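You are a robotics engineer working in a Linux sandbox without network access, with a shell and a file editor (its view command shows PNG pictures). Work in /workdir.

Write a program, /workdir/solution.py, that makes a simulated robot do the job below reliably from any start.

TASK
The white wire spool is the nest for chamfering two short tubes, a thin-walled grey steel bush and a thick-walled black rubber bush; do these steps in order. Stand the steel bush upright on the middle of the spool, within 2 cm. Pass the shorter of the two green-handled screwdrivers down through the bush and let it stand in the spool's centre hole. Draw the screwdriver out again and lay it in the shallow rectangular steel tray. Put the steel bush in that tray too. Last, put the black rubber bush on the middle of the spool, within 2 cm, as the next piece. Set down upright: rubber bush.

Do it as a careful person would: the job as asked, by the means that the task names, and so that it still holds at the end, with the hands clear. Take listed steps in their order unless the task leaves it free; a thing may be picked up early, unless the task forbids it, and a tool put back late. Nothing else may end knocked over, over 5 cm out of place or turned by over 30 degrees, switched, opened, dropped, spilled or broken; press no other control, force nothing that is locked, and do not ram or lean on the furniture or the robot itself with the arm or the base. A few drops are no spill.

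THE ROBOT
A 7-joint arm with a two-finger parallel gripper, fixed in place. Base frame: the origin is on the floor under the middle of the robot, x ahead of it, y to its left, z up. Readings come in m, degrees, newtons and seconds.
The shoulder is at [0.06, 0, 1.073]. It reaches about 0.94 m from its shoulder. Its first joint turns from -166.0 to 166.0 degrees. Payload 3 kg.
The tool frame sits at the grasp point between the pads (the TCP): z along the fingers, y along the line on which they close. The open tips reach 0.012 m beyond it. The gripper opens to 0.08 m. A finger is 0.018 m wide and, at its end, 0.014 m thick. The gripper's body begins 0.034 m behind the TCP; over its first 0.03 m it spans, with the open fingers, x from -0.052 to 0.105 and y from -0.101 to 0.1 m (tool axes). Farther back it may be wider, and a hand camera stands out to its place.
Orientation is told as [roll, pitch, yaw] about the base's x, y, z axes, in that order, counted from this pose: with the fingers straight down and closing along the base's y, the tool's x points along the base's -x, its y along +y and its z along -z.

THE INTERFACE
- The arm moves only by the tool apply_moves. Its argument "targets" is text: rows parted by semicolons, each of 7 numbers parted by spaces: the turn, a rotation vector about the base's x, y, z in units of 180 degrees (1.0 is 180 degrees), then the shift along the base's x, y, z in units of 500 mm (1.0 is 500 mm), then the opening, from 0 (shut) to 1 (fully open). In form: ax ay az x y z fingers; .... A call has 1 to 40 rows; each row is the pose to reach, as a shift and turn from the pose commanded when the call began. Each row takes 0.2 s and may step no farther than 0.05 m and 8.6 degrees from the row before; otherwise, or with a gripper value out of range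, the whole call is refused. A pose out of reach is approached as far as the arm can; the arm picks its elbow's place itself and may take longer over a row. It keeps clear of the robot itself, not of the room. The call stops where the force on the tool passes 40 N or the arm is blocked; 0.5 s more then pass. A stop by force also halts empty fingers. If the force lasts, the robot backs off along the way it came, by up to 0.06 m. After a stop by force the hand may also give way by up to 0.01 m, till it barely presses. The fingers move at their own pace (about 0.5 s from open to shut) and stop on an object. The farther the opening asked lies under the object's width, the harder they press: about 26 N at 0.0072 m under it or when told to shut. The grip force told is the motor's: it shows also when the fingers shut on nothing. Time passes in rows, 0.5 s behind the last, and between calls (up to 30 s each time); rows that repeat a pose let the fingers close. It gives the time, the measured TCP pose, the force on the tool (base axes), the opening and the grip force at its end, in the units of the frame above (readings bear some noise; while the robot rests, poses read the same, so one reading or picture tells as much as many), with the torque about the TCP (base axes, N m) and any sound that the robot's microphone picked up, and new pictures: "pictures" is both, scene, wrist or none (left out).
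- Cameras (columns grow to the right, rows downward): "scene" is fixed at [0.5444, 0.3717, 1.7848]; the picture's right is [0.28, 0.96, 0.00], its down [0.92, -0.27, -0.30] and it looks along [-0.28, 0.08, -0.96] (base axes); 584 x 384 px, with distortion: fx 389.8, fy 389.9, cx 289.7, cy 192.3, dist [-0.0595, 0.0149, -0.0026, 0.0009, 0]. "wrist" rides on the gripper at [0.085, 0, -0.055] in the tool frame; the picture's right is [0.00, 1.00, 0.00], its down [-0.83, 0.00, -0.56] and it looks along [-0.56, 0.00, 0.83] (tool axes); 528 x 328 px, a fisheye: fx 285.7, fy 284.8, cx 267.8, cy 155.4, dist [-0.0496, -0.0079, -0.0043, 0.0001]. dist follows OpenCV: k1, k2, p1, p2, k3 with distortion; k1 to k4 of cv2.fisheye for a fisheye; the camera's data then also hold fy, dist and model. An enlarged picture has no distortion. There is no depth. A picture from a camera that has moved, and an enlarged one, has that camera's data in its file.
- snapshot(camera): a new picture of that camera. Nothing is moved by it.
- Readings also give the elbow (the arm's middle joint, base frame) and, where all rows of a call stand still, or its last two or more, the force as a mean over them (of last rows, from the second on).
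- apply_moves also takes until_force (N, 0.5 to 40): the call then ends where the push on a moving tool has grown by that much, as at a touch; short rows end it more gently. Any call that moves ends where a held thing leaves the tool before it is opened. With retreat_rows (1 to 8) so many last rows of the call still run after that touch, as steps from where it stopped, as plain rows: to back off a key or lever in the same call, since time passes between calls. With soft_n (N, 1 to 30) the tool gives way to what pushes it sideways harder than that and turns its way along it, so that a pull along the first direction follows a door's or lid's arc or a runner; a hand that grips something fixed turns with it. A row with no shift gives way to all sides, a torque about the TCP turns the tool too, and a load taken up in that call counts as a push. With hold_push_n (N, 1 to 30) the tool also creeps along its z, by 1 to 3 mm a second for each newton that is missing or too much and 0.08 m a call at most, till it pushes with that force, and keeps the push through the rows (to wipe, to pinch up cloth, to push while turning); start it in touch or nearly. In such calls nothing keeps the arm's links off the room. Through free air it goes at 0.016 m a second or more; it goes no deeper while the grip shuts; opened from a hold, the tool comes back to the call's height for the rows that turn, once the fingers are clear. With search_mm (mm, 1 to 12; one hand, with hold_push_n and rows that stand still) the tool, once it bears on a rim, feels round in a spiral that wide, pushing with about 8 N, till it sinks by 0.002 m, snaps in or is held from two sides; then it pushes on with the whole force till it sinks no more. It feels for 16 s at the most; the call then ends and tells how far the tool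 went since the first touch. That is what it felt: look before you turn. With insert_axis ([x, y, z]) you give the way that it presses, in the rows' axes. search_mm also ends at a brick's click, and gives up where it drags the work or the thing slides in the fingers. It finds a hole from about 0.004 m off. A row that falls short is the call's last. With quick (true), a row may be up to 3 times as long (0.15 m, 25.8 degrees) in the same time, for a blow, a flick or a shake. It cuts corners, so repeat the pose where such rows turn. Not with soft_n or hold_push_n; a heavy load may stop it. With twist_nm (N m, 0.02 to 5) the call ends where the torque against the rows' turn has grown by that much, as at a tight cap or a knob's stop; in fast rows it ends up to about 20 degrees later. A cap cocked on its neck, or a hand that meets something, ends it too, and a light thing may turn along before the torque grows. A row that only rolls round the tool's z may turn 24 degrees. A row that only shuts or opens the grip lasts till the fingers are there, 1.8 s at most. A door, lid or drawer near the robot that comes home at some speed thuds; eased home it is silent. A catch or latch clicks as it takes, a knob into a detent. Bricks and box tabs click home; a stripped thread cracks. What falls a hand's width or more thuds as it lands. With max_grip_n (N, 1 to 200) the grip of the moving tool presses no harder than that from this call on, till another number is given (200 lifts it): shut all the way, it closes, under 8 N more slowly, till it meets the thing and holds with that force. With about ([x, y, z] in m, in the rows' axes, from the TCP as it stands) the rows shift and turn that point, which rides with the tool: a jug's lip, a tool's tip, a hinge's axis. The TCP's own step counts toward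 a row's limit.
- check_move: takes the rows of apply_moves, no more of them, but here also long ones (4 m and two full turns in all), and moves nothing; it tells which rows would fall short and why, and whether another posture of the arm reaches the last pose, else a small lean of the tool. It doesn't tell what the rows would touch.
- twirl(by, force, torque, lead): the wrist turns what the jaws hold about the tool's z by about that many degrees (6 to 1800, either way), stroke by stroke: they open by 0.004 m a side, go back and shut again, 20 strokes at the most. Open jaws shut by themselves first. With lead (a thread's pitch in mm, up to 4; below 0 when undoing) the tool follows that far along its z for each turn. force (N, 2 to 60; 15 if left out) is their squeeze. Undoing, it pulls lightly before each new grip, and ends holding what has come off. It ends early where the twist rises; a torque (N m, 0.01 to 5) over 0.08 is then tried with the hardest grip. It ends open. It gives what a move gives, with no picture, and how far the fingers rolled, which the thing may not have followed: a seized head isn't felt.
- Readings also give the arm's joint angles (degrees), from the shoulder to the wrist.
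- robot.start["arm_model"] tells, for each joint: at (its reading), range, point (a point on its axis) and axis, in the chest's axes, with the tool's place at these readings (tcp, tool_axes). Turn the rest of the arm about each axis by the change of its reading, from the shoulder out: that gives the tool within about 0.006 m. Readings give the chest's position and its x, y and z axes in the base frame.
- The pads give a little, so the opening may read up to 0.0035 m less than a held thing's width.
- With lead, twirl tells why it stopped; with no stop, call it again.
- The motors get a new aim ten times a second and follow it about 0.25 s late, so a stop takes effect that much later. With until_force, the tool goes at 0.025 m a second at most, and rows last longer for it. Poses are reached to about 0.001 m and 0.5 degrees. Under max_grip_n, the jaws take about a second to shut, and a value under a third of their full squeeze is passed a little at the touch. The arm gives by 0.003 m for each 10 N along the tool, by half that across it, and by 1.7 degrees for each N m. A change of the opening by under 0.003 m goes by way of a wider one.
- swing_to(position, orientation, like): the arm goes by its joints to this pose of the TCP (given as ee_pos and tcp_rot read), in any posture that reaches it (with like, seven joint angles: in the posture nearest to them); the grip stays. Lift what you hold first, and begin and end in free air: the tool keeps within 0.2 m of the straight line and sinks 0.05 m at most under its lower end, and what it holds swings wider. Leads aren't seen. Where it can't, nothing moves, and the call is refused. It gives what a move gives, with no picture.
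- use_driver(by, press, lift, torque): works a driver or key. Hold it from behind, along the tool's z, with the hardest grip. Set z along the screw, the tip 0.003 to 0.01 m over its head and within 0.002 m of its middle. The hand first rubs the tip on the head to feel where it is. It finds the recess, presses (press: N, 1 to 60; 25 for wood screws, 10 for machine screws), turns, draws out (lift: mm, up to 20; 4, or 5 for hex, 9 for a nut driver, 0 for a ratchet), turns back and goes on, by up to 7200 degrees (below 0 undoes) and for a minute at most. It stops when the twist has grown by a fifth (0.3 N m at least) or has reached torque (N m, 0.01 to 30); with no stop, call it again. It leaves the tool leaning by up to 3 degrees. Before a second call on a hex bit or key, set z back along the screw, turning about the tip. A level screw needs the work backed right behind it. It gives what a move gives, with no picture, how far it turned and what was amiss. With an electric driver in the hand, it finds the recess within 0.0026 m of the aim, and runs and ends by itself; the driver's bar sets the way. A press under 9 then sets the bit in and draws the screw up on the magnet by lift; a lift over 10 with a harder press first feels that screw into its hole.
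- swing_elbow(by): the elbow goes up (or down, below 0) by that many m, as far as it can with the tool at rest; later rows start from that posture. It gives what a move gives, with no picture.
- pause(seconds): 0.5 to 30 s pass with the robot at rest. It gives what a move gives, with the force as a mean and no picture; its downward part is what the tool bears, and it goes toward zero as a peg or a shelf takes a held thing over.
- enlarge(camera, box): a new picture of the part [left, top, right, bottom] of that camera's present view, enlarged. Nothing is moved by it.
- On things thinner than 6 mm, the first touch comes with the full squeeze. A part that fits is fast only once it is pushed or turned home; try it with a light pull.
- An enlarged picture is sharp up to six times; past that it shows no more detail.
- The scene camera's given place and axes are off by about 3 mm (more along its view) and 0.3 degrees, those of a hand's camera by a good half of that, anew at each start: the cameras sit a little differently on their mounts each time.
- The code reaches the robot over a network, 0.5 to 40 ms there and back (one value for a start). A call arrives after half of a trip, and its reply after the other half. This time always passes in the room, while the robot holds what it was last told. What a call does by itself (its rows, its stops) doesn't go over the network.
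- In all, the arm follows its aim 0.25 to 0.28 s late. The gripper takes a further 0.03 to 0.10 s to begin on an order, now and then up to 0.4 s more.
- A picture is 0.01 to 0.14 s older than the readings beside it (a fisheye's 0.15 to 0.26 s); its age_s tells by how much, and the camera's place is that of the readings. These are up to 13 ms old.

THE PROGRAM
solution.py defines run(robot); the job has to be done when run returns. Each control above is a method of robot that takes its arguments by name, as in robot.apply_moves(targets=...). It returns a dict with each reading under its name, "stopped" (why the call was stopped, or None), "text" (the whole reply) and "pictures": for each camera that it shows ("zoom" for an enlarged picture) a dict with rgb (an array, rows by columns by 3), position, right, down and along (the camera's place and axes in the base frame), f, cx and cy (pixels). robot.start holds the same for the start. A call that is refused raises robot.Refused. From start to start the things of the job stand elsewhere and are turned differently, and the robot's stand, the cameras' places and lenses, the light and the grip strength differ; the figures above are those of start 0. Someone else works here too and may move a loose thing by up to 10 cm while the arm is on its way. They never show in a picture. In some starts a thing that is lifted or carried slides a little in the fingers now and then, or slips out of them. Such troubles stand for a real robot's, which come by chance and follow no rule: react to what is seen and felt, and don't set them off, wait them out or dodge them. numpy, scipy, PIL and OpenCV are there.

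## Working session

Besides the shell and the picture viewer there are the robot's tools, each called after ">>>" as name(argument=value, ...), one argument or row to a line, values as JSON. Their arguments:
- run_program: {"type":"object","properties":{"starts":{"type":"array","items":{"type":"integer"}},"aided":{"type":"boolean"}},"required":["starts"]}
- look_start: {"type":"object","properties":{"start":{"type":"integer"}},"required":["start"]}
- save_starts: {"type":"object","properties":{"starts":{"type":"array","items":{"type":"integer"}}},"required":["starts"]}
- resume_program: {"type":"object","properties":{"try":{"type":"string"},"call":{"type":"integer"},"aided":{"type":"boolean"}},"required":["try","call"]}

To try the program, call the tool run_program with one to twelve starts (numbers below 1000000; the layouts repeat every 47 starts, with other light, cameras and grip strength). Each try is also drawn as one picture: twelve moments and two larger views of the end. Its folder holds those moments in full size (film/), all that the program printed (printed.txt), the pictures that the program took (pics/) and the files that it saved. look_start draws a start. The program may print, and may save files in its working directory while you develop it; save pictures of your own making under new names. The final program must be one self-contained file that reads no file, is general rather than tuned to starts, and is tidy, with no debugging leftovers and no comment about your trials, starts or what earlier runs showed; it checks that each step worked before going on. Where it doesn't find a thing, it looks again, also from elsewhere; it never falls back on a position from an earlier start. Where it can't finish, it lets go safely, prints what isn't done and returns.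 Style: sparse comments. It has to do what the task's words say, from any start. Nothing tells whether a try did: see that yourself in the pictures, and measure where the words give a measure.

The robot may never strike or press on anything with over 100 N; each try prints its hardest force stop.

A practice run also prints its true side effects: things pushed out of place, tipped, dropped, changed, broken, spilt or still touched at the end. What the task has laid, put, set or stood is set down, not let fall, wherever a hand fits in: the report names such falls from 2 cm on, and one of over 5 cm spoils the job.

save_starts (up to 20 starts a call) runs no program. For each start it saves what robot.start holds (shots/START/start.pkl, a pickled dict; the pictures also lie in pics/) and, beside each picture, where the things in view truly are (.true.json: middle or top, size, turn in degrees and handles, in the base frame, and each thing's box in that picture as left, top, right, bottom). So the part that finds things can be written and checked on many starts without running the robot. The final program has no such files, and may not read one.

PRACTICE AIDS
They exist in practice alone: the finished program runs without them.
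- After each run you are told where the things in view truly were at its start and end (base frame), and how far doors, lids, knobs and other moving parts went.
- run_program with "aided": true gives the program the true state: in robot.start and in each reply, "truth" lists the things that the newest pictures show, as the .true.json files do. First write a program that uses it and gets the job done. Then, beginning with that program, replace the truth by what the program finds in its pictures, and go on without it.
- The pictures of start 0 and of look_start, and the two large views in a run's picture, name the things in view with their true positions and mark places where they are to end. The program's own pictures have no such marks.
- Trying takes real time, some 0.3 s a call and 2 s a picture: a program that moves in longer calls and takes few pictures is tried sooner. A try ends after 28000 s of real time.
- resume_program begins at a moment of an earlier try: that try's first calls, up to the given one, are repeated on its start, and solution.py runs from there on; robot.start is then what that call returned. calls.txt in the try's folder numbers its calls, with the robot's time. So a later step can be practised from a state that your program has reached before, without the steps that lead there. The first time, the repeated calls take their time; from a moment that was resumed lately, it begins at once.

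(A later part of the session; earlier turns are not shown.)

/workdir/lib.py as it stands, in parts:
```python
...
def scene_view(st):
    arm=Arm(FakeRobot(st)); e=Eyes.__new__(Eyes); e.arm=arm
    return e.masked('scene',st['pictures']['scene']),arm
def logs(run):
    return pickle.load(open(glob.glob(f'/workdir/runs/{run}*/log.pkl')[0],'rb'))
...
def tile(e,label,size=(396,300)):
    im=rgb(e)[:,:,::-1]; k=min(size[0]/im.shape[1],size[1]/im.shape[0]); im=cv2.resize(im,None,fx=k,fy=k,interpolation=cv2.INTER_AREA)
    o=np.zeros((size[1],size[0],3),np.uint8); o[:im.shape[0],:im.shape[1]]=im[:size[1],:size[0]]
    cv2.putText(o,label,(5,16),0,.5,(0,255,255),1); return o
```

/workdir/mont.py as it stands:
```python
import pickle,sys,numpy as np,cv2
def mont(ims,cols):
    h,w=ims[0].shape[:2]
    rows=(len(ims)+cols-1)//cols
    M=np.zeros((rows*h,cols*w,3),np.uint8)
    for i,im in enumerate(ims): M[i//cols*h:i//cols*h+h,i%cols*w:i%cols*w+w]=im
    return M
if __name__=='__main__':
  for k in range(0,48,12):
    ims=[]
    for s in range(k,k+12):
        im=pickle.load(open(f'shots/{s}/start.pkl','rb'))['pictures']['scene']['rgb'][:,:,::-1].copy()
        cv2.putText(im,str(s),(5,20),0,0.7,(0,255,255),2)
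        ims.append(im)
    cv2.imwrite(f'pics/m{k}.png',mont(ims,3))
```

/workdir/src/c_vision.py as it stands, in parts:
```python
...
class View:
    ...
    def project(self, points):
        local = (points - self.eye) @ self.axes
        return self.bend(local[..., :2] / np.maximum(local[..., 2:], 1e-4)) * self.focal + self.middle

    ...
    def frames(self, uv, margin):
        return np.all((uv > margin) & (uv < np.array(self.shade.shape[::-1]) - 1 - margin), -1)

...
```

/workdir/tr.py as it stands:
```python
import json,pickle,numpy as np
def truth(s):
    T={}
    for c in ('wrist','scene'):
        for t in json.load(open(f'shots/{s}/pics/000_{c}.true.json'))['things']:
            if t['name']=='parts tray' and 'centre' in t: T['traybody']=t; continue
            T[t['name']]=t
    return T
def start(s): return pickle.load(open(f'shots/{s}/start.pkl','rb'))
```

```bash
cd /workdir && cat src/c_vision.py; cat lib.py; cat lg.sh
```

```text
def sample(image, uv):
    """Bilinear values of the image at the pixels uv; zero outside it."""
    flat = uv.reshape(-1, 2).astype(np.float32)
    padded = np.pad(flat, ((0, -len(flat) % 1024), (0, 0))).reshape(-1, 1024, 2)
    values = cv2.remap(image, padded, None, cv2.INTER_LINEAR)
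    return values.reshape(-1, *image.shape[2:])[:len(flat)].reshape(uv.shape[:-1] + image.shape[2:])


def disc(radius):
    size = 2 * int(round(radius)) + 1
    return cv2.getStructuringElement(cv2.MORPH_ELLIPSE, (size, size))


def edge_field(image, sigma):
    """Edge direction as a doubled angle, of length near one on the crest of a clear edge."""
    smooth = cv2.GaussianBlur(image, (0, 0), sigma)
    gx, gy = (cv2.Sobel(smooth, cv2.CV_32F, *order) / 8 for order in ((1, 0), (0, 1)))
    xx, yy, xy = (gx * gx).mean(2), (gy * gy).mean(2), (gx * gy).mean(2)
    size = 2 * int(sigma + 0.8) + 1
    norm = cv2.dilate(xx + yy, np.ones((size, size), np.uint8)) + (0.045 / (sigma + 0.7)) ** 2
    return np.dstack([(xx - yy) / norm, 2 * xy / norm]).astype(np.float32)


class View:
    """One picture, with its camera's model and the part of it that the robot does not cover."""

    def __init__(self, camera, picture):
        self.camera = camera
        self.rgb = picture['rgb'].astype(np.float32)
        self.eye = np.array(picture['position'], float)
        self.axes = Rotation.from_matrix(np.column_stack([picture['right'], picture['down'], picture['along']])).as_matrix()
        self.focal = np.array([picture['f'], picture.get('fy', picture['f'])])
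        self.middle = np.array([picture['cx'], picture['cy']])
        self.dist, self.fisheye = picture.get('dist'), picture.get('model') == 'fisheye'
        self.log = np.log(self.rgb + 12)
        self.shade = cv2.GaussianBlur(self.log.mean(2), (0, 0), 0.7)
        self.clear = np.zeros(self.shade.shape, np.float32)
        self.clear[1:-1, 1:-1] = 1
        if self.fisheye:
            rows, columns = np.indices(self.shade.shape)
            self.clear[np.hypot(columns - self.middle[0], rows - self.middle[1]) > 0.96 * self.focal[0]] = 0
        self.fields = {}

    def bend(self, xy):
        if self.dist is None:
            return xy
        d, r2 = self.dist, np.sum(xy * xy, -1, keepdims=True)
        if self.fisheye:
            angle = np.arctan(np.sqrt(r2))
            a2 = angle * angle
            return xy * angle * (1 + a2 * (d[0] + a2 * (d[1] + a2 * (d[2] + a2 * d[3])))) / np.sqrt(r2 + 1e-18)
        r2 = np.minimum(r2, 2.0)
        skew = np.array([d[3], d[2]])
        return xy * (1 + r2 * (d[0] + r2 * (d[1] + r2 * d[4])) + 2 * (xy @ skew)[..., None]) + r2 * skew

    def project(self, points):
        local = (points - self.eye) @ self.axes
        return self.bend(local[..., :2] / np.maximum(local[..., 2:], 1e-4)) * self.focal + self.middle

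    def rays(self, uv):
        goal = (uv - self.middle) / self.focal
        xy = goal.copy()
        for _ in range(25):
            xy += goal - self.bend(xy)
        return unit(np.concatenate([xy, np.ones_like(xy[..., :1])], -1)) @ self.axes.T

    def on_level(self, uv, z):
        rays = self.rays(uv)
        return self.eye + rays * (z - self.eye[2]) / np.minimum(rays[..., 2:], -1e-3)

    def pixel_size(self, point):
        return np.linalg.norm(point - self.eye) / self.focal[0]

    def frames(self, uv, margin):
        return np.all((uv > margin) & (uv < np.array(self.shade.shape[::-1]) - 1 - margin), -1)

    def sees(self, points):
        return sample(self.clear, self.project(points)) > 0.99

    def cover(self, points):
        """Mark the convex body spanned by the points as blocking the view."""
        ahead = points[(points - self.eye) @ self.axes[:, 2] > 0.01]
        if len(ahead) > 2:
            corners = self.project(ahead).clip(-3000, 3000).round().astype(np.int32)
            cv2.fillConvexPoly(self.clear, cv2.convexHull(corners), 0)

    def cover_spheres(self, centres, radii):
        for centre, radius in zip(centres, radii):
            self.cover(centre + radius * BALL)

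    def edges(self, sigma):
        sigma = max(0.7, round(sigma * 2) / 2)
        if sigma not in self.fields:
            self.fields[sigma] = edge_field(self.log, sigma)
        return self.fields[sigma]

    def match(self, points, steps, sigma):
        """For short segments (points, steps): how well an edge runs along each, its length, and whether it shows."""
        uv = self.project(points)
        along = (self.project(points + 0.1 * steps) - uv) * 10
        length = np.linalg.norm(along, axis=-1) + 1e-9
        x, y = along[..., 0] / length, along[..., 1] / length
        field = sample(self.edges(sigma), uv)
        return field[..., 0] * (y * y - x * x) - field[..., 1] * 2 * x * y, length, sample(self.clear, uv)

    def fit(self, points, steps, sigma):
        """How well edges run along a whole outline, and the share of it in view."""
        match, length, clear = self.match(points, steps, sigma)
        share = length * clear / length.sum(-1, keepdims=True)
        return (match * share).sum(-1) / np.maximum(share.sum(-1), 0.6), share.sum(-1)

    def tone(self, points, quantile=0.5):
        """Log brightness at the visible ones of the points."""
        values = sample(self.shade, self.project(points))[self.sees(points)]
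        return np.quantile(values, quantile) if len(values) else np.nan


BALL = unit(box_points((-1, 1), (-1, 1), (-1, 1), 0.9))


class TopView:
    """A square of one level, as a view shows it, resampled on a grid."""

    def __init__(self, view, centre, half, cell):
        ticks = np.arange(-half, half, cell)
        self.cell = cell
        self.points = centre + np.stack([*np.meshgrid(ticks, ticks), np.zeros((len(ticks),) * 2)], -1)
        uv = view.project(self.points)
        coarse = 0.4 * cell / view.pixel_size(centre)
        self.log = sample(cv2.GaussianBlur(view.log, (0, 0), coarse) if coarse > 0.6 else view.log, uv)
        self.clear = ndimage.binary_erosion(sample(view.clear, uv) > 0.99, iterations=2)
        self.field = edge_field(self.log, 1.0) * self.clear[..., None]

    def response(self, offsets, steps):
        """At each cell, how well edges run along an outline that is laid there."""
        cells = np.round(offsets[:, :2] / self.cell).astype(int)
        reach = np.abs(cells).max()
        kernel = np.zeros((2 * reach + 1, 2 * reach + 1, 2), np.float32)
        x, y = unit(steps)[:, :2].T
        np.add.at(kernel, (cells[:, 1] + reach, cells[:, 0] + reach), np.c_[y * y - x * x, -2 * x * y] / len(x))
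        return sum(cv2.filter2D(self.field[..., k], -1, kernel[..., k], borderType=cv2.BORDER_CONSTANT) for k in (0, 1))

    def blur(self, image, size):
        weight = self.clear.astype(np.float32)
        total, share = (cv2.GaussianBlur(a, (0, 0), size / self.cell) for a in (image * weight, weight))
        return total / (share + 1e-3)

    def peaks(self, score, count, apart):
        top = (score == ndimage.maximum_filter(score, int(apart / self.cell) | 1)) & (score > 0)
        rows, columns = np.nonzero(top)
        order = np.argsort(-score[top])[:count]
        return rows[order], columns[order]


def circle(radius, count=48):
    """Points on a level circle about the origin, and the steps between them."""
    angles = np.arange(count) * 360 / count
    return radius * heading(angles), radius * 2 * np.pi / count * heading(angles + 90)


def climb(score, start, steps, rounds):
    """Pattern search: `score` rates a batch of parameter rows."""
    moves = np.stack(np.meshgrid(*[[0, -1, 1]] * len(start)), -1).reshape(-1, len(start)) * np.array(steps)
    best = np.array(start, float)
    for k in range(rounds):
        for _ in range(6):
            i = np.argmax(score(best + moves / 2 ** k))
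            best += moves[i] / 2 ** k
            if i == 0:
                break
    return best


def spool_fit(view, centres, sigma):
    (rim, rim_steps), (hole, hole_steps) = circle(SPOOL_RADIUS, 64), circle(HOLE_RADIUS, 16)
    outer, seen = view.fit(centres[:, None] + rim, rim_steps, sigma)
    return outer + 0.15 * view.fit(centres[:, None] + hole, hole_steps, sigma)[0], seen


def spool_score(view, centre):
    """Edges at the rim, an even bright face, and something dark at its middle."""
    edges, seen = spool_fit(view, centre[None], 1.0)
    face = centre + np.vstack([circle(radius)[0] for radius in (0.04, 0.047)])
    middle = centre + np.vstack([circle(radius, 16)[0] for radius in (0.003, 0.007, 0.012)])
    uneven = view.tone(face, 0.8) - view.tone(face, 0.3)
    dark = np.nan_to_num(view.tone(face) - view.tone(middle, 0.15), nan=0.4)
    return np.nan_to_num(edges[0] + min(dark, 0.6) - 0.6 - max(0, uneven - 0.25)) if seen[0] > 0.4 else 0.0


def find_spool(view, centre, half):
    top = TopView(view, at_height(centre, SPOOL_TOP), half + SPOOL_RADIUS + 0.02, 0.003)
    found = []
    for point in top.points[top.peaks(top.response(*circle(SPOOL_RADIUS, 120)), 6, 0.03)]:
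        for step, rounds in ((0.002, 2), (0.0007, 3)):
            sigma = step / view.pixel_size(point)
            xy = climb(lambda x: spool_fit(view, np.c_[x, [SPOOL_TOP] * len(x)], sigma)[0], point[:2], [step] * 2, rounds)
            point = at_height(xy, SPOOL_TOP)
        found.append((spool_score(view, point), Thing(point, UP)))
    return sorted(found, key=lambda item: -item[0])


def spool_height(view, centre):
    """The height of the spool's face, as its size in the picture tells it."""
    ways = np.array([[1, 0, 0], [0, 1, 0], (centre - view.eye) / (centre - view.eye)[2]])
    x = np.zeros(3)
    for step in (0.0014, 0.0005):
        x = climb(lambda batch: spool_fit(view, centre + batch @ ways, step / view.pixel_size(centre))[0], x, [step, step, 3 * step], 3)
    return centre[2] + x[2]


def tray_outline(angles, inset=0.0):
    long, short = TRAY_HALF - inset
    along, across = np.linspace(0.018 - long, long - 0.018, 40), np.linspace(0.018 - short, short - 0.018, 26)
    points = np.vstack([np.c_[along, np.full(40, side * short)] for side in (1, -1)]
                       + [np.c_[np.full(26, side * long), across] for side in (1, -1)])
    steps = np.repeat([[-0.005, 0], [0.005, 0], [0, 0.005], [0, -0.005]], [40, 40, 26, 26], 0)
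    frame = np.stack([heading(angles), heading(angles + 90)], -2)
    return points @ frame, steps @ frame


def tray_fit(view, x, gap, least_seen=0.6):
    """How much darker it is just inside the silhouette than just outside, for rows of (x, y, bearing)."""
    (rim, steps), (base, _) = tray_outline(x[:, 2], 0.001), tray_outline(x[:, 2], 0.006)
    rim, base = (part + np.c_[x[:, :2], [z] * len(x)][:, None] for part, z in ((rim, TRAY_RIM), (base, BENCH + 0.002)))
    outward = unit(np.cross(steps, UP))
    sight = view.eye - base
    facing = np.sum(sight * outward, -1) > 0.22 * sight[..., 2]
    edge = np.where(facing[..., None], base, rim)
    outside, inside = (view.project(edge + side * gap * outward) for side in (1, -1))
    seen = np.minimum(sample(view.clear, outside), sample(view.clear, inside))
    contrast = np.tanh((sample(view.shade, outside) - sample(view.shade, inside)) / 0.5)
    return (contrast * seen).mean(1) / np.maximum(seen.mean(1), least_seen)


def find_tray(view, centre, half):
    top = TopView(view, at_height(centre, TRAY_RIM - 0.005), half + 0.15, 0.005)
    angles = np.arange(0.0, 180, 4)
    responses = np.array([top.response(*outline) for outline in zip(*tray_outline(angles, 0.002))])
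    rows, columns = top.peaks(responses.max(0), 6, 0.02)
    found = []
    for point, angle in zip(top.points[rows, columns], angles[responses.argmax(0)[rows, columns]]):
        x = [*point[:2], angle]
        for gap in (0.009, 0.005, max(0.0025, 1.2 * view.pixel_size(point))):
            x = climb(lambda batch: tray_fit(view, batch, gap), x, [gap / 2, gap / 2, 250 * gap], 2)
        edges = view.fit(tray_outline(x[2], 0.001)[0] + at_height(x, TRAY_RIM), tray_outline(x[2])[1], 1.0)[0]
        found.append((tray_fit(view, x[None], gap)[0] + 0.3 * edges, Thing(at_height(x, TRAY_RIM), heading(x[2]))))
    return sorted(found, key=lambda item: -item[0])


def find_bench_edge(view, shoulder):
    """The bench's near edge, as a point on it and the way inward: the longest step from dark to bright."""
    def steps(angles, distances):
        inward, along = heading(angles)[:, None, None], heading(angles + 90)[:, None, None]
        points = at_height(shoulder, BENCH) + distances[:, None, None] * inward + np.arange(-0.7, 0.7, 0.01)[:, None] * along
        uv = view.project(points)
        shade, seen = sample(view.shade, uv), sample(view.clear, uv)
        return (np.tanh((shade[:, 3:] - shade[:, :-3]) / 0.15) * seen[:, 3:] * seen[:, :-3]).sum(2)

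    angles, distances = np.arange(-180.0, 180, 1.5), np.arange(0.12, 0.65, 0.005)
    for _ in range(2):
        score = steps(angles, distances)
        i, j = np.unravel_index(np.argmax(score), score.shape)
        angles, i = angles[i] + np.linspace(-1.5, 1.5, 13), 6
    return Thing(at_height(shoulder, BENCH) + (distances[j] + 0.0075) * heading(angles[i]), heading(angles[i]))


def bush_outline(tube, centres, axes, eye):
    """For a batch of poses: segments of the silhouette, segments of the edges within it, and how open the bore shows."""
    sight = eye - centres
    ahead = np.sum(sight * axes, -1, keepdims=True)
    radial = sight - ahead * axes
    aside = np.linalg.norm(radial, axis=-1, keepdims=True) + 1e-9
    a, u = (axes * np.where(ahead < 0, -1, 1))[:, None], unit(radial)[:, None]
    w = np.cross(a, u)
    near, far = (centres[:, None] + a * side * tube.height / 2 for side in (1, -1))
    limb = np.arccos(np.minimum(1, tube.outer / aside))
    k = np.minimum(0.9, tube.height / (np.abs(ahead) + tube.height / 2))
    hidden = np.arccos(np.clip((tube.inner ** 2 * (2 - k) - aside ** 2 * k) / (2 * tube.inner * (1 - k) * aside), -1, 1))

    def arc(centre, radius, start, end, count):
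        span = (end - start) / count + 0 * limb
        angle = (start + span * (np.arange(count) + 0.5))[..., None]
        return (centre + radius * (np.cos(angle) * u + np.sin(angle) * w),
                radius * span[..., None] * (np.cos(angle) * w - np.sin(angle) * u))

    def side_line(angle):
        points = near + tube.outer * (np.cos(angle) * u + np.sin(angle) * w)
        points = points - a * tube.height * np.linspace(0.1, 0.9, 5)[:, None]
        return points, np.broadcast_to(a * tube.height / 5, points.shape)

    silhouette = [arc(near, tube.outer, limb, 2 * np.pi - limb, 20), arc(far, tube.outer, -limb, limb, 14),
                  side_line(limb[..., None]), side_line(-limb[..., None])]
    within = [arc(near, tube.inner, 0, 2 * np.pi, 24), arc(near, tube.outer, -limb, limb, 12),
              arc(far, tube.inner, hidden, 2 * np.pi - hidden, 10)]
    openness = np.clip(3 * (np.abs(ahead) - tube.height / 2) / np.hypot(ahead, aside) - 0.3, 0, 1)[:, 0]
    return *([np.concatenate(part, 1) for part in zip(*parts)] for parts in (silhouette, within)), openness


def bush_fit(view, tube, centres, axes, sigma):
    silhouette, within, openness = bush_outline(tube, centres, axes, view.eye)
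    share = openness * (0.45 if tube.inner > tube.outer / 2 else 0.2)
    return (1 - share) * view.fit(*silhouette, sigma)[0] + share * view.fit(*within, sigma)[0] + 0.1 * (openness - 1)


def resting_bush(tube, x, floor):
    """Centres and axes for rows of (x, y) standing, or of (x, y, bearing) lying."""
    if x.shape[1] == 2:
        return np.c_[x, [floor + tube.height / 2] * len(x)], np.tile(UP, (len(x), 1))
    return np.c_[x[:, :2], [floor + tube.lying_height] * len(x)], heading(x[:, 2])


def fit_bush(view, tube, point, floor, lying):
    def score(x, blur):
        return bush_fit(view, tube, *resting_bush(tube, x, floor), blur / view.pixel_size(point))

    best = np.array([*point[:2], 80.0][:2 + lying])
    for reach, count, turns, blur in ((0.015, 11, np.arange(-80, 90, 20), 0.0018),
                                      (0.0036, 7 if lying else 13, np.arange(-12, 13, 6), 0.0006)):
        ticks = np.linspace(-reach, reach, count)
        grid = best + np.stack(np.meshgrid(*[ticks, ticks, turns][:len(best)]), -1).reshape(-1, len(best))
        best = grid[np.argmax(score(grid, blur))]
    best = climb(lambda x: score(x, 0.0004), best, [0.0004, 0.0004, 2][:len(best)], 2)
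    centres, axes = resting_bush(tube, best[None], floor)
    return Thing(centres[0], axes[0])


def bush_score(view, tube, thing):
    """Edges where the model has them, an outline that is closed all round, and something dark in it."""
    sigma = 0.0005 / view.pixel_size(thing.centre)
    points, steps = (part[0] for part in bush_outline(tube, thing.centre[None], thing.axis[None], view.eye)[0])
    match, length, clear = view.match(points, steps, sigma)
    outward = unit(view.project(points) - view.project(thing.centre))
    weights = length * np.maximum(0, heading(np.arange(0, 360, 45))[:, :2] @ outward.T) ** 4
    sectors = np.sort((weights * clear) @ match / weights.sum(1))
    around, inside = (thing.centre + np.vstack([k * (points - thing.centre) for k in scales])
                      for scales in ((1.5, 1.9), (0.2, 0.45, 0.65, 0.85)))
    dark = np.nan_to_num(view.tone(around, 0.6) - view.tone(inside, 0.1))
    return (0.7 * bush_fit(view, tube, thing.centre[None], thing.axis[None], sigma)[0] + 0.3 * sectors[:3].mean()
            - 0.3 * max(0, 0.7 - dark) - 0.03 * (not upright(thing)))


def end_rings(tube, centre, toward, radii, count):
    """Circles of these radii on the end of a bush that faces `toward`."""
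    ring = Rotation.align_vectors([toward], [UP])[0].apply(circle(1.0, count)[0])
    return centre + toward * tube.height / 2 + np.asarray(radii)[:, None, None] * ring


def facing_end(view, thing):
    return thing.axis * np.sign(thing.axis @ (view.eye - thing.centre))


def rubber_shows(view, thing):
    """Whether the near end is an even face with a small dark bore (near 1) or not (near -1)."""
    toward = facing_end(view, thing)
    face, bore = (end_rings(BUSHES['rubber'], thing.centre, toward, radii, 36)
                  for radii in ((0.007, 0.009, 0.011), (0.001, 0.002, 0.003)))
    contrast = view.tone(face) - view.tone(bore, 0.25) - (view.tone(face, 0.9) - view.tone(face, 0.1))
    return np.nan_to_num(np.clip(contrast, -1, 1)) * min(1, 3 * toward @ unit(view.eye - thing.centre))


def best_bush(view, point, floor):
    """The bush, standing or lying, that best explains what shows at the point: score, name and pose."""
    fits = []
    for name, tube in (*BUSHES.items(), ('steel', STEEL_FOOT)):
        for lying in (False, True):
            thing = fit_bush(view, tube, point, floor, lying)
            bonus = 0.12 * rubber_shows(view, thing) - 0.14 if name == 'rubber' else 0
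            fits.append((bush_score(view, tube, thing) + bonus, name, thing))
    return max(fits, key=lambda fit: fit[0])


def top_shows(view, centre, toward):
    """Whether the steel bush's end that faces `toward` is its top (near 1) or its foot (near -1), by the wall's width."""
    tube, step = BUSHES['steel'], 0.00005
    points = end_rings(tube, centre, toward, np.arange(0.0115, 0.0185, step), 180)
    slopes = ndimage.gaussian_filter(sample(view.log, view.project(points)), (2, 1.5, 0), order=(1, 0, 0), mode='nearest')
    slopes = np.linalg.norm(slopes, axis=2) * view.sees(points)
    crests = slopes * (slopes == ndimage.maximum_filter1d(slopes, 13, axis=0))
    edges = ndimage.gaussian_filter1d(np.tanh(crests / 0.02) ** 2, 2.5, axis=0)
    walls = [round((end.outer - end.inner) / step) for end in (tube, STEEL_FOOT)]
    thin, thick = (np.sum(edges[wall:] * edges[:-wall]) for wall in walls)
    return (thin - thick) / (thin + thick + 2)


def bush_spots(view, centre, half, floor, count, allowed):
    """Places on one level where something small stands out."""
    top = TopView(view, at_height(centre, floor + 0.015), half + 0.04, 0.002)
    shade = top.log.mean(2)
    dark = np.clip(top.blur(shade, 0.025) - top.blur(shade, 0.007), -0.2, 0.4)
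    strength = np.linalg.norm(top.field, axis=2)
    alone = top.blur(strength, 0.012) - top.blur(strength, 0.035)
    score = (top.response(*circle(0.015)) + dark + 1.5 * alone) * top.clear * allowed(top.points)
    cells = top.peaks(score * (level_distance(top.points, centre) < half), count, 0.025)
    return [(value, point, floor) for value, point in zip(score[cells], top.points[cells])]


def find_strands(view, centre):
    """Points on thin dark lines around the centre, such as the spool's loose wire, carried on a little at their ends."""
    top = TopView(view, centre, 0.05, 0.0007)
    shown = view.sees(top.points)
    ridges = cv2.morphologyEx(top.log[..., 2], cv2.MORPH_BLACKHAT, disc(0.0025 / top.cell)) > 0.3
    labels, _ = ndimage.label(ridges & shown, np.ones((3, 3)))
    in_the_open = labels[ndimage.distance_transform_edt(shown) * top.cell > 0.002]
    lines = [k + 1 for k, box in enumerate(ndimage.find_objects(labels))
             if k + 1 in in_the_open and np.hypot(*labels[box].shape) * top.cell > 0.007]
    cells = tuple(np.argwhere(np.isin(labels, lines))[::5].T)
    across = cv2.GaussianBlur(edge_field(top.log, 1.0) * shown[..., None], (0, 0), 0.002 / top.cell)[cells]
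    along = heading(bearing(across) / 2 + 90)
    return (top.points[cells] + np.linspace(-0.01, 0.01, 5)[:, None, None] * along).reshape(-1, 3)
import glob,pickle,json,time,sys
from tr import *
from mont import mont
exec(''.join(open(f'/workdir/src/{f}.py').read() for f in ('a_head','b_arm','c_vision','c2_driver','c3_map','d_job')))
np.set_printoptions(precision=3,suppress=True,linewidth=200)
TN={'spool':'winding wire spool','tray':'parts tray','steel':'steel bush','rubber':'hard rubber bush','driver':'short screwdriver'}
def tc(T,n):
    t=T[TN[n]]
    return np.array(t.get('centre',t.get('top')))
class FakeRobot:
    def __init__(s,st): s.start=st
ST0=start(0)
def scene_view(st):
    arm=Arm(FakeRobot(st)); e=Eyes.__new__(Eyes); e.arm=arm
    return e.masked('scene',st['pictures']['scene']),arm
def logs(run):
    return pickle.load(open(glob.glob(f'/workdir/runs/{run}*/log.pkl')[0],'rb'))
def true_of(e,n):
    t=[t for t in e['truth'] if t['name']==TN[n]]
    return t[-1] if t else None
def rgb(e): return cv2.imdecode(e['cam']['rgb'],1)
def entry_view(e):
    arm=Arm(FakeRobot(ST0)); arm.pose=Pose(e['p'],e['R']); arm.joints=e['joints']; arm.width=e['width']; arm.held=e['held']; arm.in_hand=Thing(*e['in_hand']) if e['held'] else None
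    ey=Eyes.__new__(Eyes); ey.arm=arm; ey.mount_error=e.get("mount",np.zeros(3))
    return ey.masked(e['camera'],dict(e['cam'],rgb=rgb(e)))
def tile(e,label,size=(396,300)):
    im=rgb(e)[:,:,::-1]; k=min(size[0]/im.shape[1],size[1]/im.shape[0]); im=cv2.resize(im,None,fx=k,fy=k,interpolation=cv2.INTER_AREA)
    o=np.zeros((size[1],size[0],3),np.uint8); o[:im.shape[0],:im.shape[1]]=im[:size[1],:size[0]]
    cv2.putText(o,label,(5,16),0,.5,(0,255,255),1); return o
#!/bin/bash
grep -h -v -E "topshows 0.[3-9]|find_spool|find_tray|grasp cost|  bush #|   lying|still |handle_ends|^ *[0-9.]+ look " runs/$1/log.txt | sed -E 's/array\(//g; s/ +/ /g; s/\[0. 0. 1.\]//; s/stopped in row/row/; s/the force on the tool changed b?y?/force/' | cut -c1-170
```

View /workdir/shots/23/pics/000_scene.png

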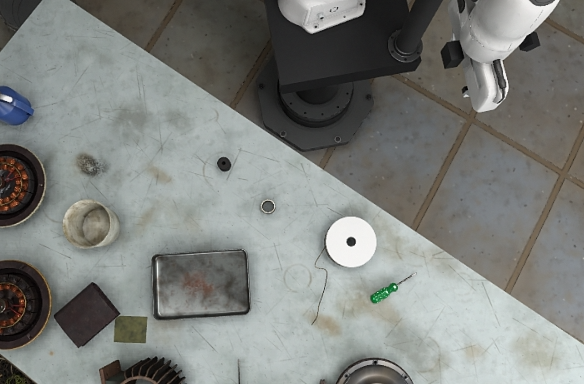

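```bash
cd /workdir && ls runs/018_start23 runs/018_start23/* | head -50; cat runs/018_start23/calls.txt | head -20; python -c "
from lib import *
s=start(23); print({k:v for k,v in s.items() if k not in ('pictures',)})
for i in range(47):
    s=start(i); print(i, np.round(s['ee_pos'],2), np.round(s['joint angles']), np.round(s['pictures']['scene']['position'],2), np.round(s['chest position'],2))
"
```

```text
runs/018_start23/calls.txt
runs/018_start23/film.png
runs/018_start23/log.pkl
runs/018_start23/log.txt
runs/018_start23/printed.txt
runs/018_start23/solution.py

runs/018_start23:
calls.txt
film
film.png
log.pkl
log.txt
pics
printed.txt
solution.py

runs/018_start23/film:
00_0s.png
01_6s.png
02_18s.png
03_27s.png
04_36s.png
05_44s.png
06_63s.png
07_68s.png
08_74s.png
09_79s.png
10_90s.png
11_92s.png

runs/018_start23/pics:
000_scene.json
000_scene.png
000_wrist.json
000_wrist.png
001_zoom.json
001_zoom.png
002_zoom.json
002_zoom.png
086_wrist.json
086_wrist.png
202_wrist.json
202_wrist.png
207_wrist.json
207_wrist.png
208_zoom.json
208_zoom.png
213_wrist.json
213_wrist.png
1 2.7 s enlarge
2 3.0 s enlarge
3 3.6 s check_move
4 3.6 s check_move
5 3.6 s check_move
6 3.6 s check_move
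7 3.7 s check_move
8 3.7 s check_move
9 3.7 s check_move
10 3.7 s check_move
11 3.7 s check_move
12 3.8 s check_move
13 3.8 s check_move
14 3.8 s check_move
15 3.8 s check_move
16 3.8 s check_move
17 3.9 s check_move
18 3.9 s check_move
19 6.4 s apply_moves
20 6.5 s check_move
{'stopped': None, 'text': 't: 0.0\nee_pos: [-0.1489, 0.3639, 1.0684]\ntcp_rot: [0.0, 0.0, 0.0]\nforce: [0.1, 0.5, -0.7]\nft_torque: [-0.04, 0.0, 0.02]\ngripper_width: 0.0799\ngripper_force: 0.0\njoint angles: [57.1, -40.9, 55.5, 139.9, 35.0, 70.1, 91.4]\nelbow: [-0.0937, -0.1073, 1.3414]\nchest position: [-0.0001, 0.0001, 1.073]\nchest axes: [[1.0, 0.0, 0.0], [0.0, 1.0, 0.0], [0.0, 0.0, 1.0]]', 't': 0.0, 'ee_pos': [-0.1489, 0.3639, 1.0684], 'tcp_rot': [0.0, 0.0, 0.0], 'force': [0.1, 0.5, -0.7], 'ft_torque': [-0.04, 0.0, 0.02], 'gripper_width': 0.0799, 'gripper_force': 0.0, 'joint angles': [57.1, -40.9, 55.5, 139.9, 35.0, 70.1, 91.4], 'elbow': [-0.0937, -0.1073, 1.3414], 'chest position': [-0.0001, 0.0001, 1.073], 'chest axes': [[1.0, 0.0, 0.0], [0.0, 1.0, 0.0], [0.0, 0.0, 1.0]], 'arm_model': {'at': [57.05, -40.86, 55.48, 139.94, 34.98, 70.11, 91.38], 'range': [[-164.0, 164.0], [-99.0, 99.0], [-164.0, 164.0], [6.0, 174.0], [-164.0, 164.0], [-33.0, 179.0], [-209.0, 119.0]], 'point': [[0.06, 0.0, 0.0], [0.06, 0.0, 0.0], [-0.0524, -0.1735, 0.239], [-0.0902, -0.1069, 0.2696], [-0.1468, 0.276, 0.2025], [-0.1468, 0.276, 0.2025], [-0.1489, 0.364, 0.0955]], 'axis': [[0.0, 0.0, 1.0], [-0.8392, 0.5438, 0.0], [-0.3558, -0.549, 0.7563], [-0.8145, -0.2147, -0.539], [-0.0226, 0.9401, -0.3402], [-0.9997, -0.0241, 0.0], [0.0, 0.0, -1.0]], 'slides': [False, False, False, False, False, False, False], 'tcp': [-0.1489, 0.364, -0.0045], 'tool_axes': [[-1.0, 0.0, 0.0], [0.0, 1.0, 0.0], [0.0, 0.0, -1.0]]}}
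0 [0.06 0.4  1.11] [ 72. -29.  16. 141.   9.  67.  83.] [0.54 0.37 1.78] [0.   0.   1.07]
1 [ 0.37 -0.07  1.11] [ -2. -44.  -9. 152.  -6.  72.  -6.] [0.71 0.37 1.79] [0.   0.   1.07]
2 [0.07 0.5  1.07] [ 68.  -8.  20. 127.   3.  60.  87.] [0.26 0.66 1.83] [0.   0.   1.07]
3 [0.24 0.39 1.1 ] [ 65. -21.   1. 137.   0.  64.  65.] [0.41 0.06 1.85] [ 0.   -0.    1.07]
4 [-0.01  0.41  1.07] [ 58. -29.  39. 142.  20.  63.  84.] [0.54 0.82 1.77] [-0.    0.    1.07]
5 [-0.07  0.46  1.13] [ 63. -19.  39. 126.  13.  70.  96.] [0.57 0.57 1.81] [-0.    0.    1.07]
6 [0.43 0.21 1.12] [ 29. -24.   1. 136.   0.  67.  30.] [0.48 0.53 1.8 ] [-0.    0.    1.07]
7 [0.52 0.21 1.1 ] [ 25.  -9.   0. 125.   0.  64.  25.] [0.54 0.67 1.79] [ 0.   -0.    1.07]
8 [0.11 0.48 1.08] [ 73. -11.  11. 130.   2.  61.  82.] [0.41 0.63 1.79] [-0.    0.    1.07]
9 [0.28 0.39 1.12] [ 82. -20. -20. 131.  -7.  68.  66.] [0.79 0.19 1.77] [ 0.   -0.    1.07]
10 [0.19 0.34 1.11] [ 68. -35.   1. 147.   1.  68.  69.] [0.11 0.67 1.8 ] [0.   0.   1.07]
11 [0.4  0.25 1.12] [ 36. -24.   1. 136.   0.  67.  36.] [0.23 0.61 1.75] [ 0.   -0.    1.07]
12 [0.37 0.24 1.1 ] [ 39. -30.  -1. 144.  -1.  66.  38.] [0.02 0.58 1.8 ] [-0.    0.    1.07]
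13 [0.4  0.21 1.1 ] [ 31. -28.   0. 143.   0.  65.  31.] [ 0.57 -0.11  1.77] [-0.    0.    1.07]
14 [0.4  0.03 1.06] [  7. -37.  -3. 156.  -2.  61.   6.] [0.79 0.34 1.8 ] [-0.   -0.    1.07]
15 [-0.05  0.48  1.05] [ 51. -12.  50. 131.  11.  57.  95.] [0.35 0.76 1.8 ] [-0.    0.    1.07]
16 [0.38 0.26 1.03] [ 39. -20.   0. 147.   0.  53.  39.] [0.64 0.48 1.88] [0.   0.   1.07]
17 [-0.12  0.49  1.1 ] [ 65.  -8.  43. 121.   6.  65. 105.] [0.27 0.44 1.86] [0.   0.   1.07]
18 [0.37 0.42 1.06] [ 54.  -3.   0. 125.   0.  58.  54.] [0.06 0.57 1.79] [ 0.   -0.    1.07]
19 [0.28 0.4  1.13] [ 73. -19. -11. 130.  -4.  69.  64.] [0.35 0.74 1.78] [-0.   -0.    1.07]
20 [0.19 0.37 1.07] [ 69. -27.   1. 146.   1.  61.  70.] [0.27 0.54 1.85] [-0.   -0.    1.07]
21 [0.09 0.5  1.08] [ 71.  -9.  15. 126.   2.  62.  85.] [0.3  0.43 1.82] [-0.   -0.    1.07]
22 [0.33 0.45 1.1 ] [ 59.  -5.   0. 120.   0.  65.  59.] [0.1  0.78 1.76] [-0.    0.    1.07]
23 [-0.15  0.36  1.07] [ 57. -41.  56. 140.  35.  70.  91.] [0.22 0.66 1.89] [-0.    0.    1.07]
24 [0.02 0.44 1.08] [ 60. -22.  33. 137.  13.  62.  85.] [0.72 0.52 1.75] [ 0.   -0.    1.07]
25 [-0.07  0.48  1.11] [ 45. -19.  55. 123.  17.  69.  92.] [0.21 0.8  1.75] [-0.   -0.    1.07]
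26 [0.45 0.31 1.07] [ 39.  -8.   0. 128.   0.  60.  39.] [0.23 0.55 1.82] [-0.   -0.    1.07]
27 [0.24 0.34 1.06] [ 62. -29.   1. 148.   0.  60.  62.] [0.14 0.2  1.82] [-0.   -0.    1.07]
28 [0.39 0.2  1.11] [ 42. -30.  -9. 142.  -5.  68.  35.] [0.23 0.5  1.79] [0.   0.   1.07]
29 [0.25 0.4  1.05] [ 64. -16.   1. 139.   0.  57.  65.] [0.5  0.54 1.86] [ 0.   -0.    1.07]
30 [0.4  0.1  1.12] [ 15. -37.   2. 146.   1.  71.  16.] [0.12 0.57 1.78] [-0.   -0.    1.07]
31 [0.26 0.48 1.05] [ 66.  -3.   1. 125.   0.  58.  67.] [0.37 0.48 1.78] [ 0.   -0.    1.07]
32 [-0.    0.54  1.03] [ 97.   2.  -0. 122.   0.  55.  97.] [0.36 0.34 1.8 ] [ 0.   -0.    1.07]
33 [0.33 0.36 1.11] [ 52. -19.   1. 133.   0.  66.  53.] [0.51 0.53 1.78] [-0.    0.    1.07]
34 [0.36 0.28 1.07] [ 48. -24.  -4. 143.  -2.  61.  45.] [0.26 0.77 1.74] [-0.    0.    1.07]
35 [0.33 0.37 1.11] [ 53. -18.   1. 131.   0.  66.  53.] [0.49 0.35 1.84] [0.   0.   1.07]
36 [0.17 0.45 1.03] [ 75. -10.   1. 137.   0.  53.  76.] [0.43 0.63 1.79] [-0.    0.    1.07]
37 [0.33 0.45 1.06] [ 58.  -3.   0. 124.   0.  59.  59.] [0.7  0.45 2.09] [-0.    0.    1.07]
38 [0.32 0.46 1.09] [ 58.  -4.   2. 121.   0.  64.  60.] [0.62 0.53 1.7 ] [0.   0.   1.07]
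39 [0.44 0.09 1.12] [ 12. -30.   2. 141.   1.  69.  13.] [-0.07  0.55  1.84] [-0.    0.    1.07]
40 [0.13 0.4  1.09] [ 78. -26.   1. 143.   1.  63.  79.] [0.59 0.55 1.73] [-0.   -0.    1.07]
41 [0.36 0.43 1.03] [ 54.  -2.   0. 126.   0.  55.  55.] [0.78 0.15 1.81] [-0.   -0.    1.07]
42 [0.34 0.38 1.1 ] [ 53. -14.   0. 130.   0.  64.  53.] [0.72 0.34 1.82] [ 0.   -0.    1.07]
43 [0.12 0.47 1.03] [ 76. -10.   6. 137.   1.  53.  81.] [0.38 0.54 1.75] [ 0.   -0.    1.07]
44 [ 0.34 -0.15  1.13] [-10. -45. -14. 148. -10.  76. -18.] [0.39 0.02 1.87] [-0.   -0.    1.07]
45 [0.31 0.37 1.1 ] [ 68. -19. -11. 134.  -4.  64.  59.] [-0.02  0.63  1.79] [-0.    0.    1.07]
46 [0.11 0.45 1.04] [ 74. -14.   9. 139.   3.  55.  81.] [0.54 0.63 1.78] [-0.    0.    1.07]
```

View /workdir/runs/018_start23/film.png

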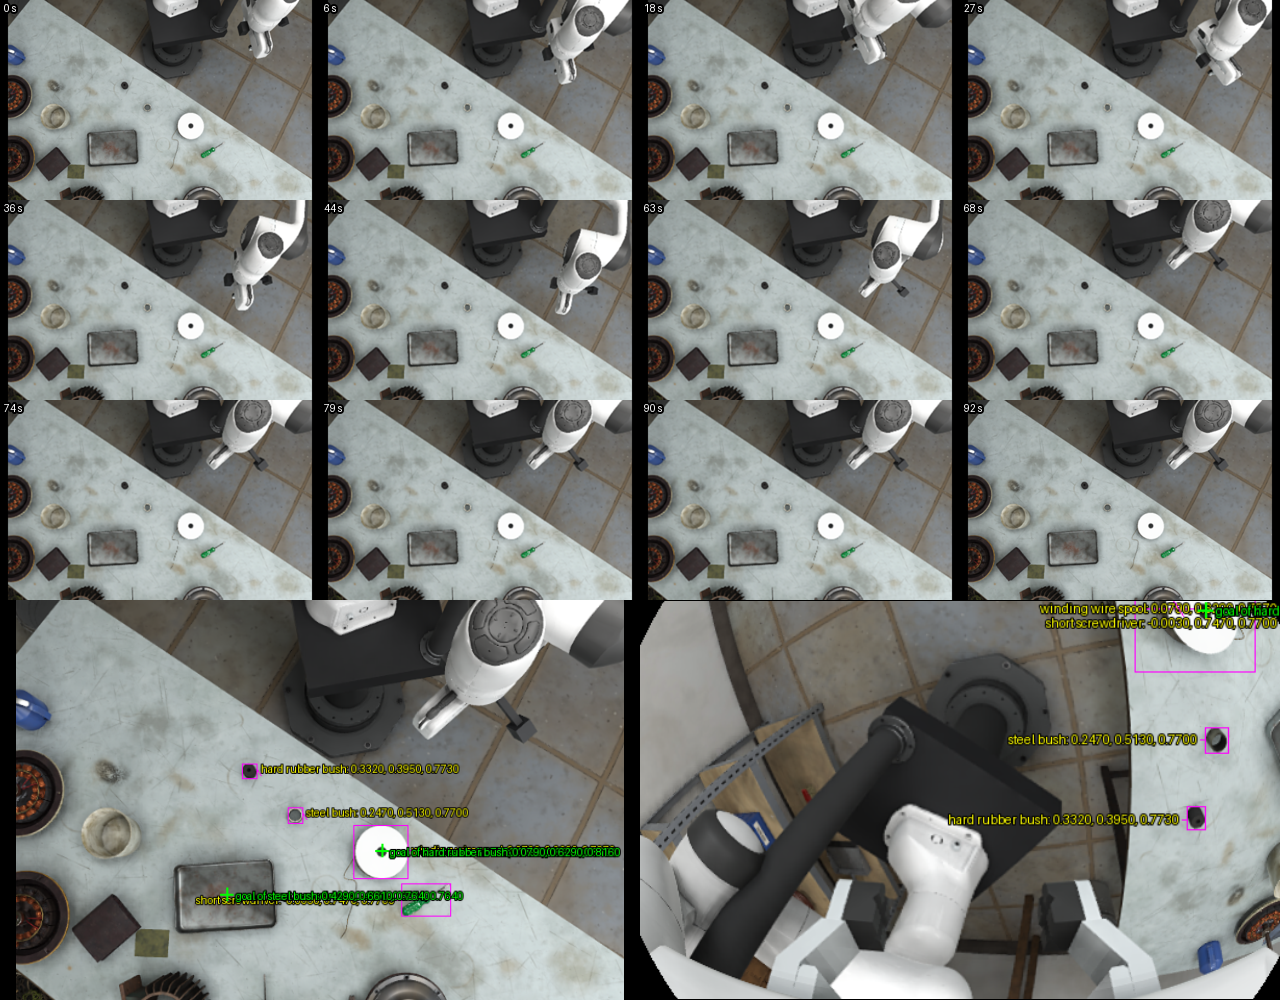

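```bash
cd /workdir && grep -v -E "CHECK|swing False" runs/018_start23/log.txt | cut -c1-200 | head -80; python -c "
from lib import *
for i in (23,23+47,23+94):
    try: s=start(i); print(s['ee_pos'])
    except Exception as e: print(e)
"
```

```text
   0.0     find_spool ['0.97', '0.17', '-0.07']
   0.0   find spool #-1 True [0.081 0.63  0.815]  [2.1 1.1] tilt 0 [0.76, 0.815]
   0.0     find_tray ['1.02', '0.39', '0.37']
   0.0   find tray #-1 True [0.43  0.662 0.785] [-0.99  0.11  0.  ] [1.3 1.4] tilt None None
   0.0     lying 1.00 [0.034 0.761 0.77 ]
   0.0   find driver #-1 True [0.034 0.761 0.77 ] [-0.94 -0.35  0.  ] [1.3 0.8 0. ] tilt 0 [0.76, 0.78]
   0.0     bush #0 0.63 rubber up [0.334 0.397 0.773]
   0.0     bush #1 0.67 steel up [0.249 0.516 0.77 ]
   0.0   survey ['spool', 'tray', 'steel', 'rubber', 'driver'] missing [] [('spool', array([2.1, 1.1])), ('tray', array([1.3, 1.4])), ('steel', array([2.4, 2.7, 0. ])), ('rubber', array([2. , 2.5, 0. 
   0.0 look spool (11s)
   6.4   DRAWCLEAR [-0.081  0.437  1.066] [ 11. -82.  65. 129.  68. 104.  58.]
   8.4   DRAWCLEAR [-0.035  0.432  1.066] [  1. -96.  60. 131.  74. 117.  48.]
   8.4 recover the arm found no way there (66s)
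   8.4 look spool (66s)
   9.9   DRAWCLEAR [-0.035  0.432  1.066] [  1. -96.  60. 131.  74. 117.  48.]
  12.9     find_spool ['0.79', '-0.06', '-0.11']
  12.9   find spool #2 True [0.077 0.628 0.815]  [-1.6 -1.2] tilt 0 [0.76, 0.815]
  12.9 pick steel on_spool (116s)
  12.9   grasp cost 0.86
  12.9 look steel (117s)
  16.2   DRAWCLEAR [-0.041  0.406  1.169] [  7. -80.  55. 120.  49. 111.  39.]
  18.2   DRAWCLEAR [0.009 0.386 1.169] [ -6. -94.  48. 124.  54. 121.  23.]
  18.2 recover the arm found no way there (177s)
  18.2 look spool (177s)
  19.7   DRAWCLEAR [0.009 0.386 1.169] [ -6. -94.  48. 124.  54. 121.  23.]
  21.0   DRAWCLEAR [0.009 0.386 1.169] [ -6. -94.  48. 124.  54. 121.  23.]
  21.0 recover the arm found no way there (236s)
  21.0 look spool (236s)
  29.9     find_spool ['0.71', '-0.04', '-0.18']
  29.9   find spool #3 True [0.072 0.63  0.815]  [-7.   0.8] tilt 0 [0.76, 0.815]
  29.9 pick steel on_spool (256s)
  29.9   grasp cost 0.86
  29.9 look steel (256s)
  38.1     bush #5 0.67 steel up [0.247 0.514 0.77 ]
  38.1     topshows 0.54
  38.1   find steel #5 True [0.247 0.514 0.77 ] [0. 0. 1.] [0.4 0.9 0. ] tilt 0 [0.76, 0.78]
  38.1   grasp cost 0.86
  46.6     bush #7 -0.22 steel up [0.225 0.495 0.77 ]
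  46.6   find steel #7 False  
  46.6   grasp cost 0.86
  46.6 look steel (282s)
  54.4     bush #9 -0.20 steel up [0.236 0.532 0.77 ]
  54.4     bush #10 0.70 rubber up [0.33  0.396 0.773]
  54.4     bush #11 0.24 steel lying [0.323 0.397 0.776]
  54.4     bush #12 0.10 steel up [0.085 0.632 0.825]
  54.4     bush #13 0.09 steel lying [0.321 0.612 0.776]
  54.4     bush #14 0.09 steel up [0.306 0.664 0.77 ]
  54.4     bush #15 0.04 steel lying [0.093 0.574 0.776]
  54.4   find steel #15 False  
  63.9     bush #17 0.66 steel up [0.245 0.512 0.77 ]
  63.9     topshows 0.51
  63.9   find steel #17 True [0.245 0.512 0.77 ] [0. 0. 1.] [-2.  -1.3  0. ] tilt 0 [0.76, 0.78]
  63.9   grasp cost 0.86
  67.9   DRAWCLEAR [-0.051  0.426  1.171] [-13. -88.  48. 115.  71. 138. 106.]
  69.2   DRAWCLEAR [-0.052  0.426  1.17 ] [-13. -88.  48. 115.  71. 138. 106.]
  69.2 recover the arm found no way there (393s)
  69.2 look spool (393s)
  70.8   DRAWCLEAR [-0.052  0.426  1.17 ] [-13. -88.  48. 115.  71. 138. 106.]
  72.0   DRAWCLEAR [-0.052  0.426  1.17 ] [-13. -88.  48. 115.  71. 138. 106.]
  72.0 recover the arm found no way there (458s)
  72.0 look spool (458s)
  73.5   DRAWCLEAR [-0.052  0.426  1.17 ] [-13. -88.  48. 115.  71. 138. 106.]
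  74.8   DRAWCLEAR [-0.052  0.426  1.17 ] [-13. -88.  48. 115.  71. 138. 106.]
  74.8 recover the arm found no way there (517s)
  74.8 look spool (517s)
  76.4   DRAWCLEAR [-0.052  0.426  1.17 ] [-13. -88.  48. 115.  71. 138. 106.]
  77.6   DRAWCLEAR [-0.052  0.426  1.17 ] [-13. -88.  48. 115.  71. 138. 106.]
  77.6 recover the arm found no way there (573s)
  77.6 look spool (573s)
  79.2   DRAWCLEAR [-0.052  0.426  1.17 ] [-13. -88.  48. 115.  71. 138. 106.]
  80.5   DRAWCLEAR [-0.052  0.426  1.17 ] [-13. -88.  48. 115.  71. 138. 106.]
  80.5 recover the arm found no way there (630s)
  80.5 look spool (630s)
  82.1   DRAWCLEAR [-0.052  0.426  1.17 ] [-13. -88.  48. 115.  71. 138. 106.]
  83.4   DRAWCLEAR [-0.052  0.426  1.17 ] [-13. -88.  48. 115.  71. 138. 106.]
  83.4 recover the arm found no way there (685s)
  83.4 look spool (685s)
  85.0   DRAWCLEAR [-0.052  0.426  1.17 ] [-13. -88.  48. 115.  71. 138. 106.]
  86.3   DRAWCLEAR [-0.052  0.426  1.17 ] [-13. -88.  48. 115.  71. 138. 106.]
  86.3 recover the arm found no way there (739s)
[-0.1489, 0.3639, 1.0684]
[Errno 2] No such file or directory: 'shots/70/start.pkl'
[Errno 2] No such file or directory: 'shots/117/start.pkl'
```

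```bash
cd /workdir && python -c "
from lib import *
ims=[]
L=logs('018_start23')
for i,e in enumerate(L):
    if not e['zoom']: print(i,e['camera'],e['p'],np.degrees(e['joints']).round()); ims.append(tile(e,str(i),(528,328)))
for i in range(60):
    s=start(i); v,_=scene_view(s)
    uv=v.project(np.array([[-0.05,0.15,1.3],[-0.05,0.15,.74]]))
    if v.frames(uv,0).any(): print(i,uv.round().tolist())
cv2.imwrite('pics/a.png',np.vstack([np.hstack(ims[:3]),np.hstack((ims[3:]+[0*ims[0]]*3)[:3])]))
"; cat mont.py
```

```text
2 wrist [-0.132  0.469  1.036] [  9. -83.  72. 117.  63. 102.  53.]
3 wrist [-0.314  0.571  1.037] [ -6. -81.  79.  78.  71. 101.  48.]
4 wrist [-0.144  0.465  0.992] [ 13. -70.  82. 119.  57.  90.  74.]
6 wrist [-0.14   0.464  0.936] [ 10. -74.  87. 120.  64.  90.  86.]
8 wrist [-0.145  0.464  0.993] [ 11. -73.  81. 117.  60.  96.  87.]
16 wrist [-0.126  0.456  0.992] [  5. -90.  72. 126.  85. 115. 119.]
0 [[56.0, -19.0], [161.0, 133.0]]
1 [[599.0, -27.0], [464.0, 125.0]]
2 [[594.0, -73.0], [449.0, 78.0]]
3 [[70.0, 384.0], [182.0, 313.0]]
4 [[327.0, -111.0], [313.0, 66.0]]
5 [[88.0, -76.0], [175.0, 86.0]]
6 [[305.0, -103.0], [298.0, 63.0]]
7 [[137.0, -123.0], [204.0, 54.0]]
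8 [[344.0, -162.0], [320.0, 52.0]]
10 [[689.0, 67.0], [496.0, 186.0]]
11 [[760.0, 56.0], [517.0, 174.0]]
12 [[652.0, 199.0], [474.0, 276.0]]
13 [[-227.0, 30.0], [26.0, 169.0]]
14 [[498.0, -177.0], [414.0, 43.0]]
15 [[150.0, -138.0], [212.0, 51.0]]
16 [[699.0, 35.0], [520.0, 152.0]]
17 [[83.0, 447.0], [188.0, 346.0]]
18 [[718.0, 320.0], [496.0, 331.0]]
19 [[579.0, -144.0], [449.0, 69.0]]
20 [[708.0, 396.0], [499.0, 319.0]]
22 [[631.0, -21.0], [477.0, 164.0]]
23 [[416.0, -130.0], [360.0, 46.0]]
24 [[109.0, -73.0], [181.0, 100.0]]
25 [[619.0, -39.0], [476.0, 157.0]]
26 [[537.0, 120.0], [416.0, 184.0]]
28 [[705.0, 163.0], [490.0, 198.0]]
29 [[212.0, -23.0], [245.0, 102.0]]
30 [[719.0, 236.0], [497.0, 275.0]]
31 [[72.0, -94.0], [181.0, 72.0]]
32 [[-150.0, 333.0], [77.0, 323.0]]
33 [[179.0, -85.0], [228.0, 85.0]]
34 [[629.0, -121.0], [469.0, 87.0]]
36 [[267.0, -120.0], [277.0, 64.0]]
37 [[164.0, -34.0], [207.0, 94.0]]
38 [[321.0, -133.0], [307.0, 71.0]]
39 [[516.0, 214.0], [407.0, 260.0]]
40 [[154.0, -122.0], [214.0, 71.0]]
41 [[215.0, -187.0], [247.0, 13.0]]
42 [[625.0, -131.0], [478.0, 60.0]]
43 [[-154.0, -80.0], [76.0, 89.0]]
45 [[570.0, 66.0], [432.0, 171.0]]
46 [[343.0, -71.0], [321.0, 95.0]]
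47 [[196.0, -147.0], [237.0, 42.0]]
48 [[344.0, -156.0], [322.0, 37.0]]
50 [[652.0, 273.0], [472.0, 293.0]]
51 [[221.0, -172.0], [253.0, 26.0]]
52 [[168.0, -69.0], [217.0, 86.0]]
54 [[337.0, -200.0], [315.0, 5.0]]
55 [[92.0, -79.0], [186.0, 82.0]]
57 [[226.0, -106.0], [251.0, 69.0]]
58 [[564.0, -34.0], [441.0, 138.0]]
59 [[480.0, -85.0], [406.0, 110.0]]
import pickle,sys,numpy as np,cv2
def mont(ims,cols):
    h,w=ims[0].shape[:2]
    rows=(len(ims)+cols-1)//cols
    M=np.zeros((rows*h,cols*w,3),np.uint8)
    for i,im in enumerate(ims): M[i//cols*h:i//cols*h+h,i%cols*w:i%cols*w+w]=im
    return M
if __name__=='__main__':
  for k in range(0,48,12):
    ims=[]
    for s in range(k,k+12):
        im=pickle.load(open(f'shots/{s}/start.pkl','rb'))['pictures']['scene']['rgb'][:,:,::-1].copy()
        cv2.putText(im,str(s),(5,20),0,0.7,(0,255,255),2)
        ims.append(im)
    cv2.imwrite(f'pics/m{k}.png',mont(ims,3))
```

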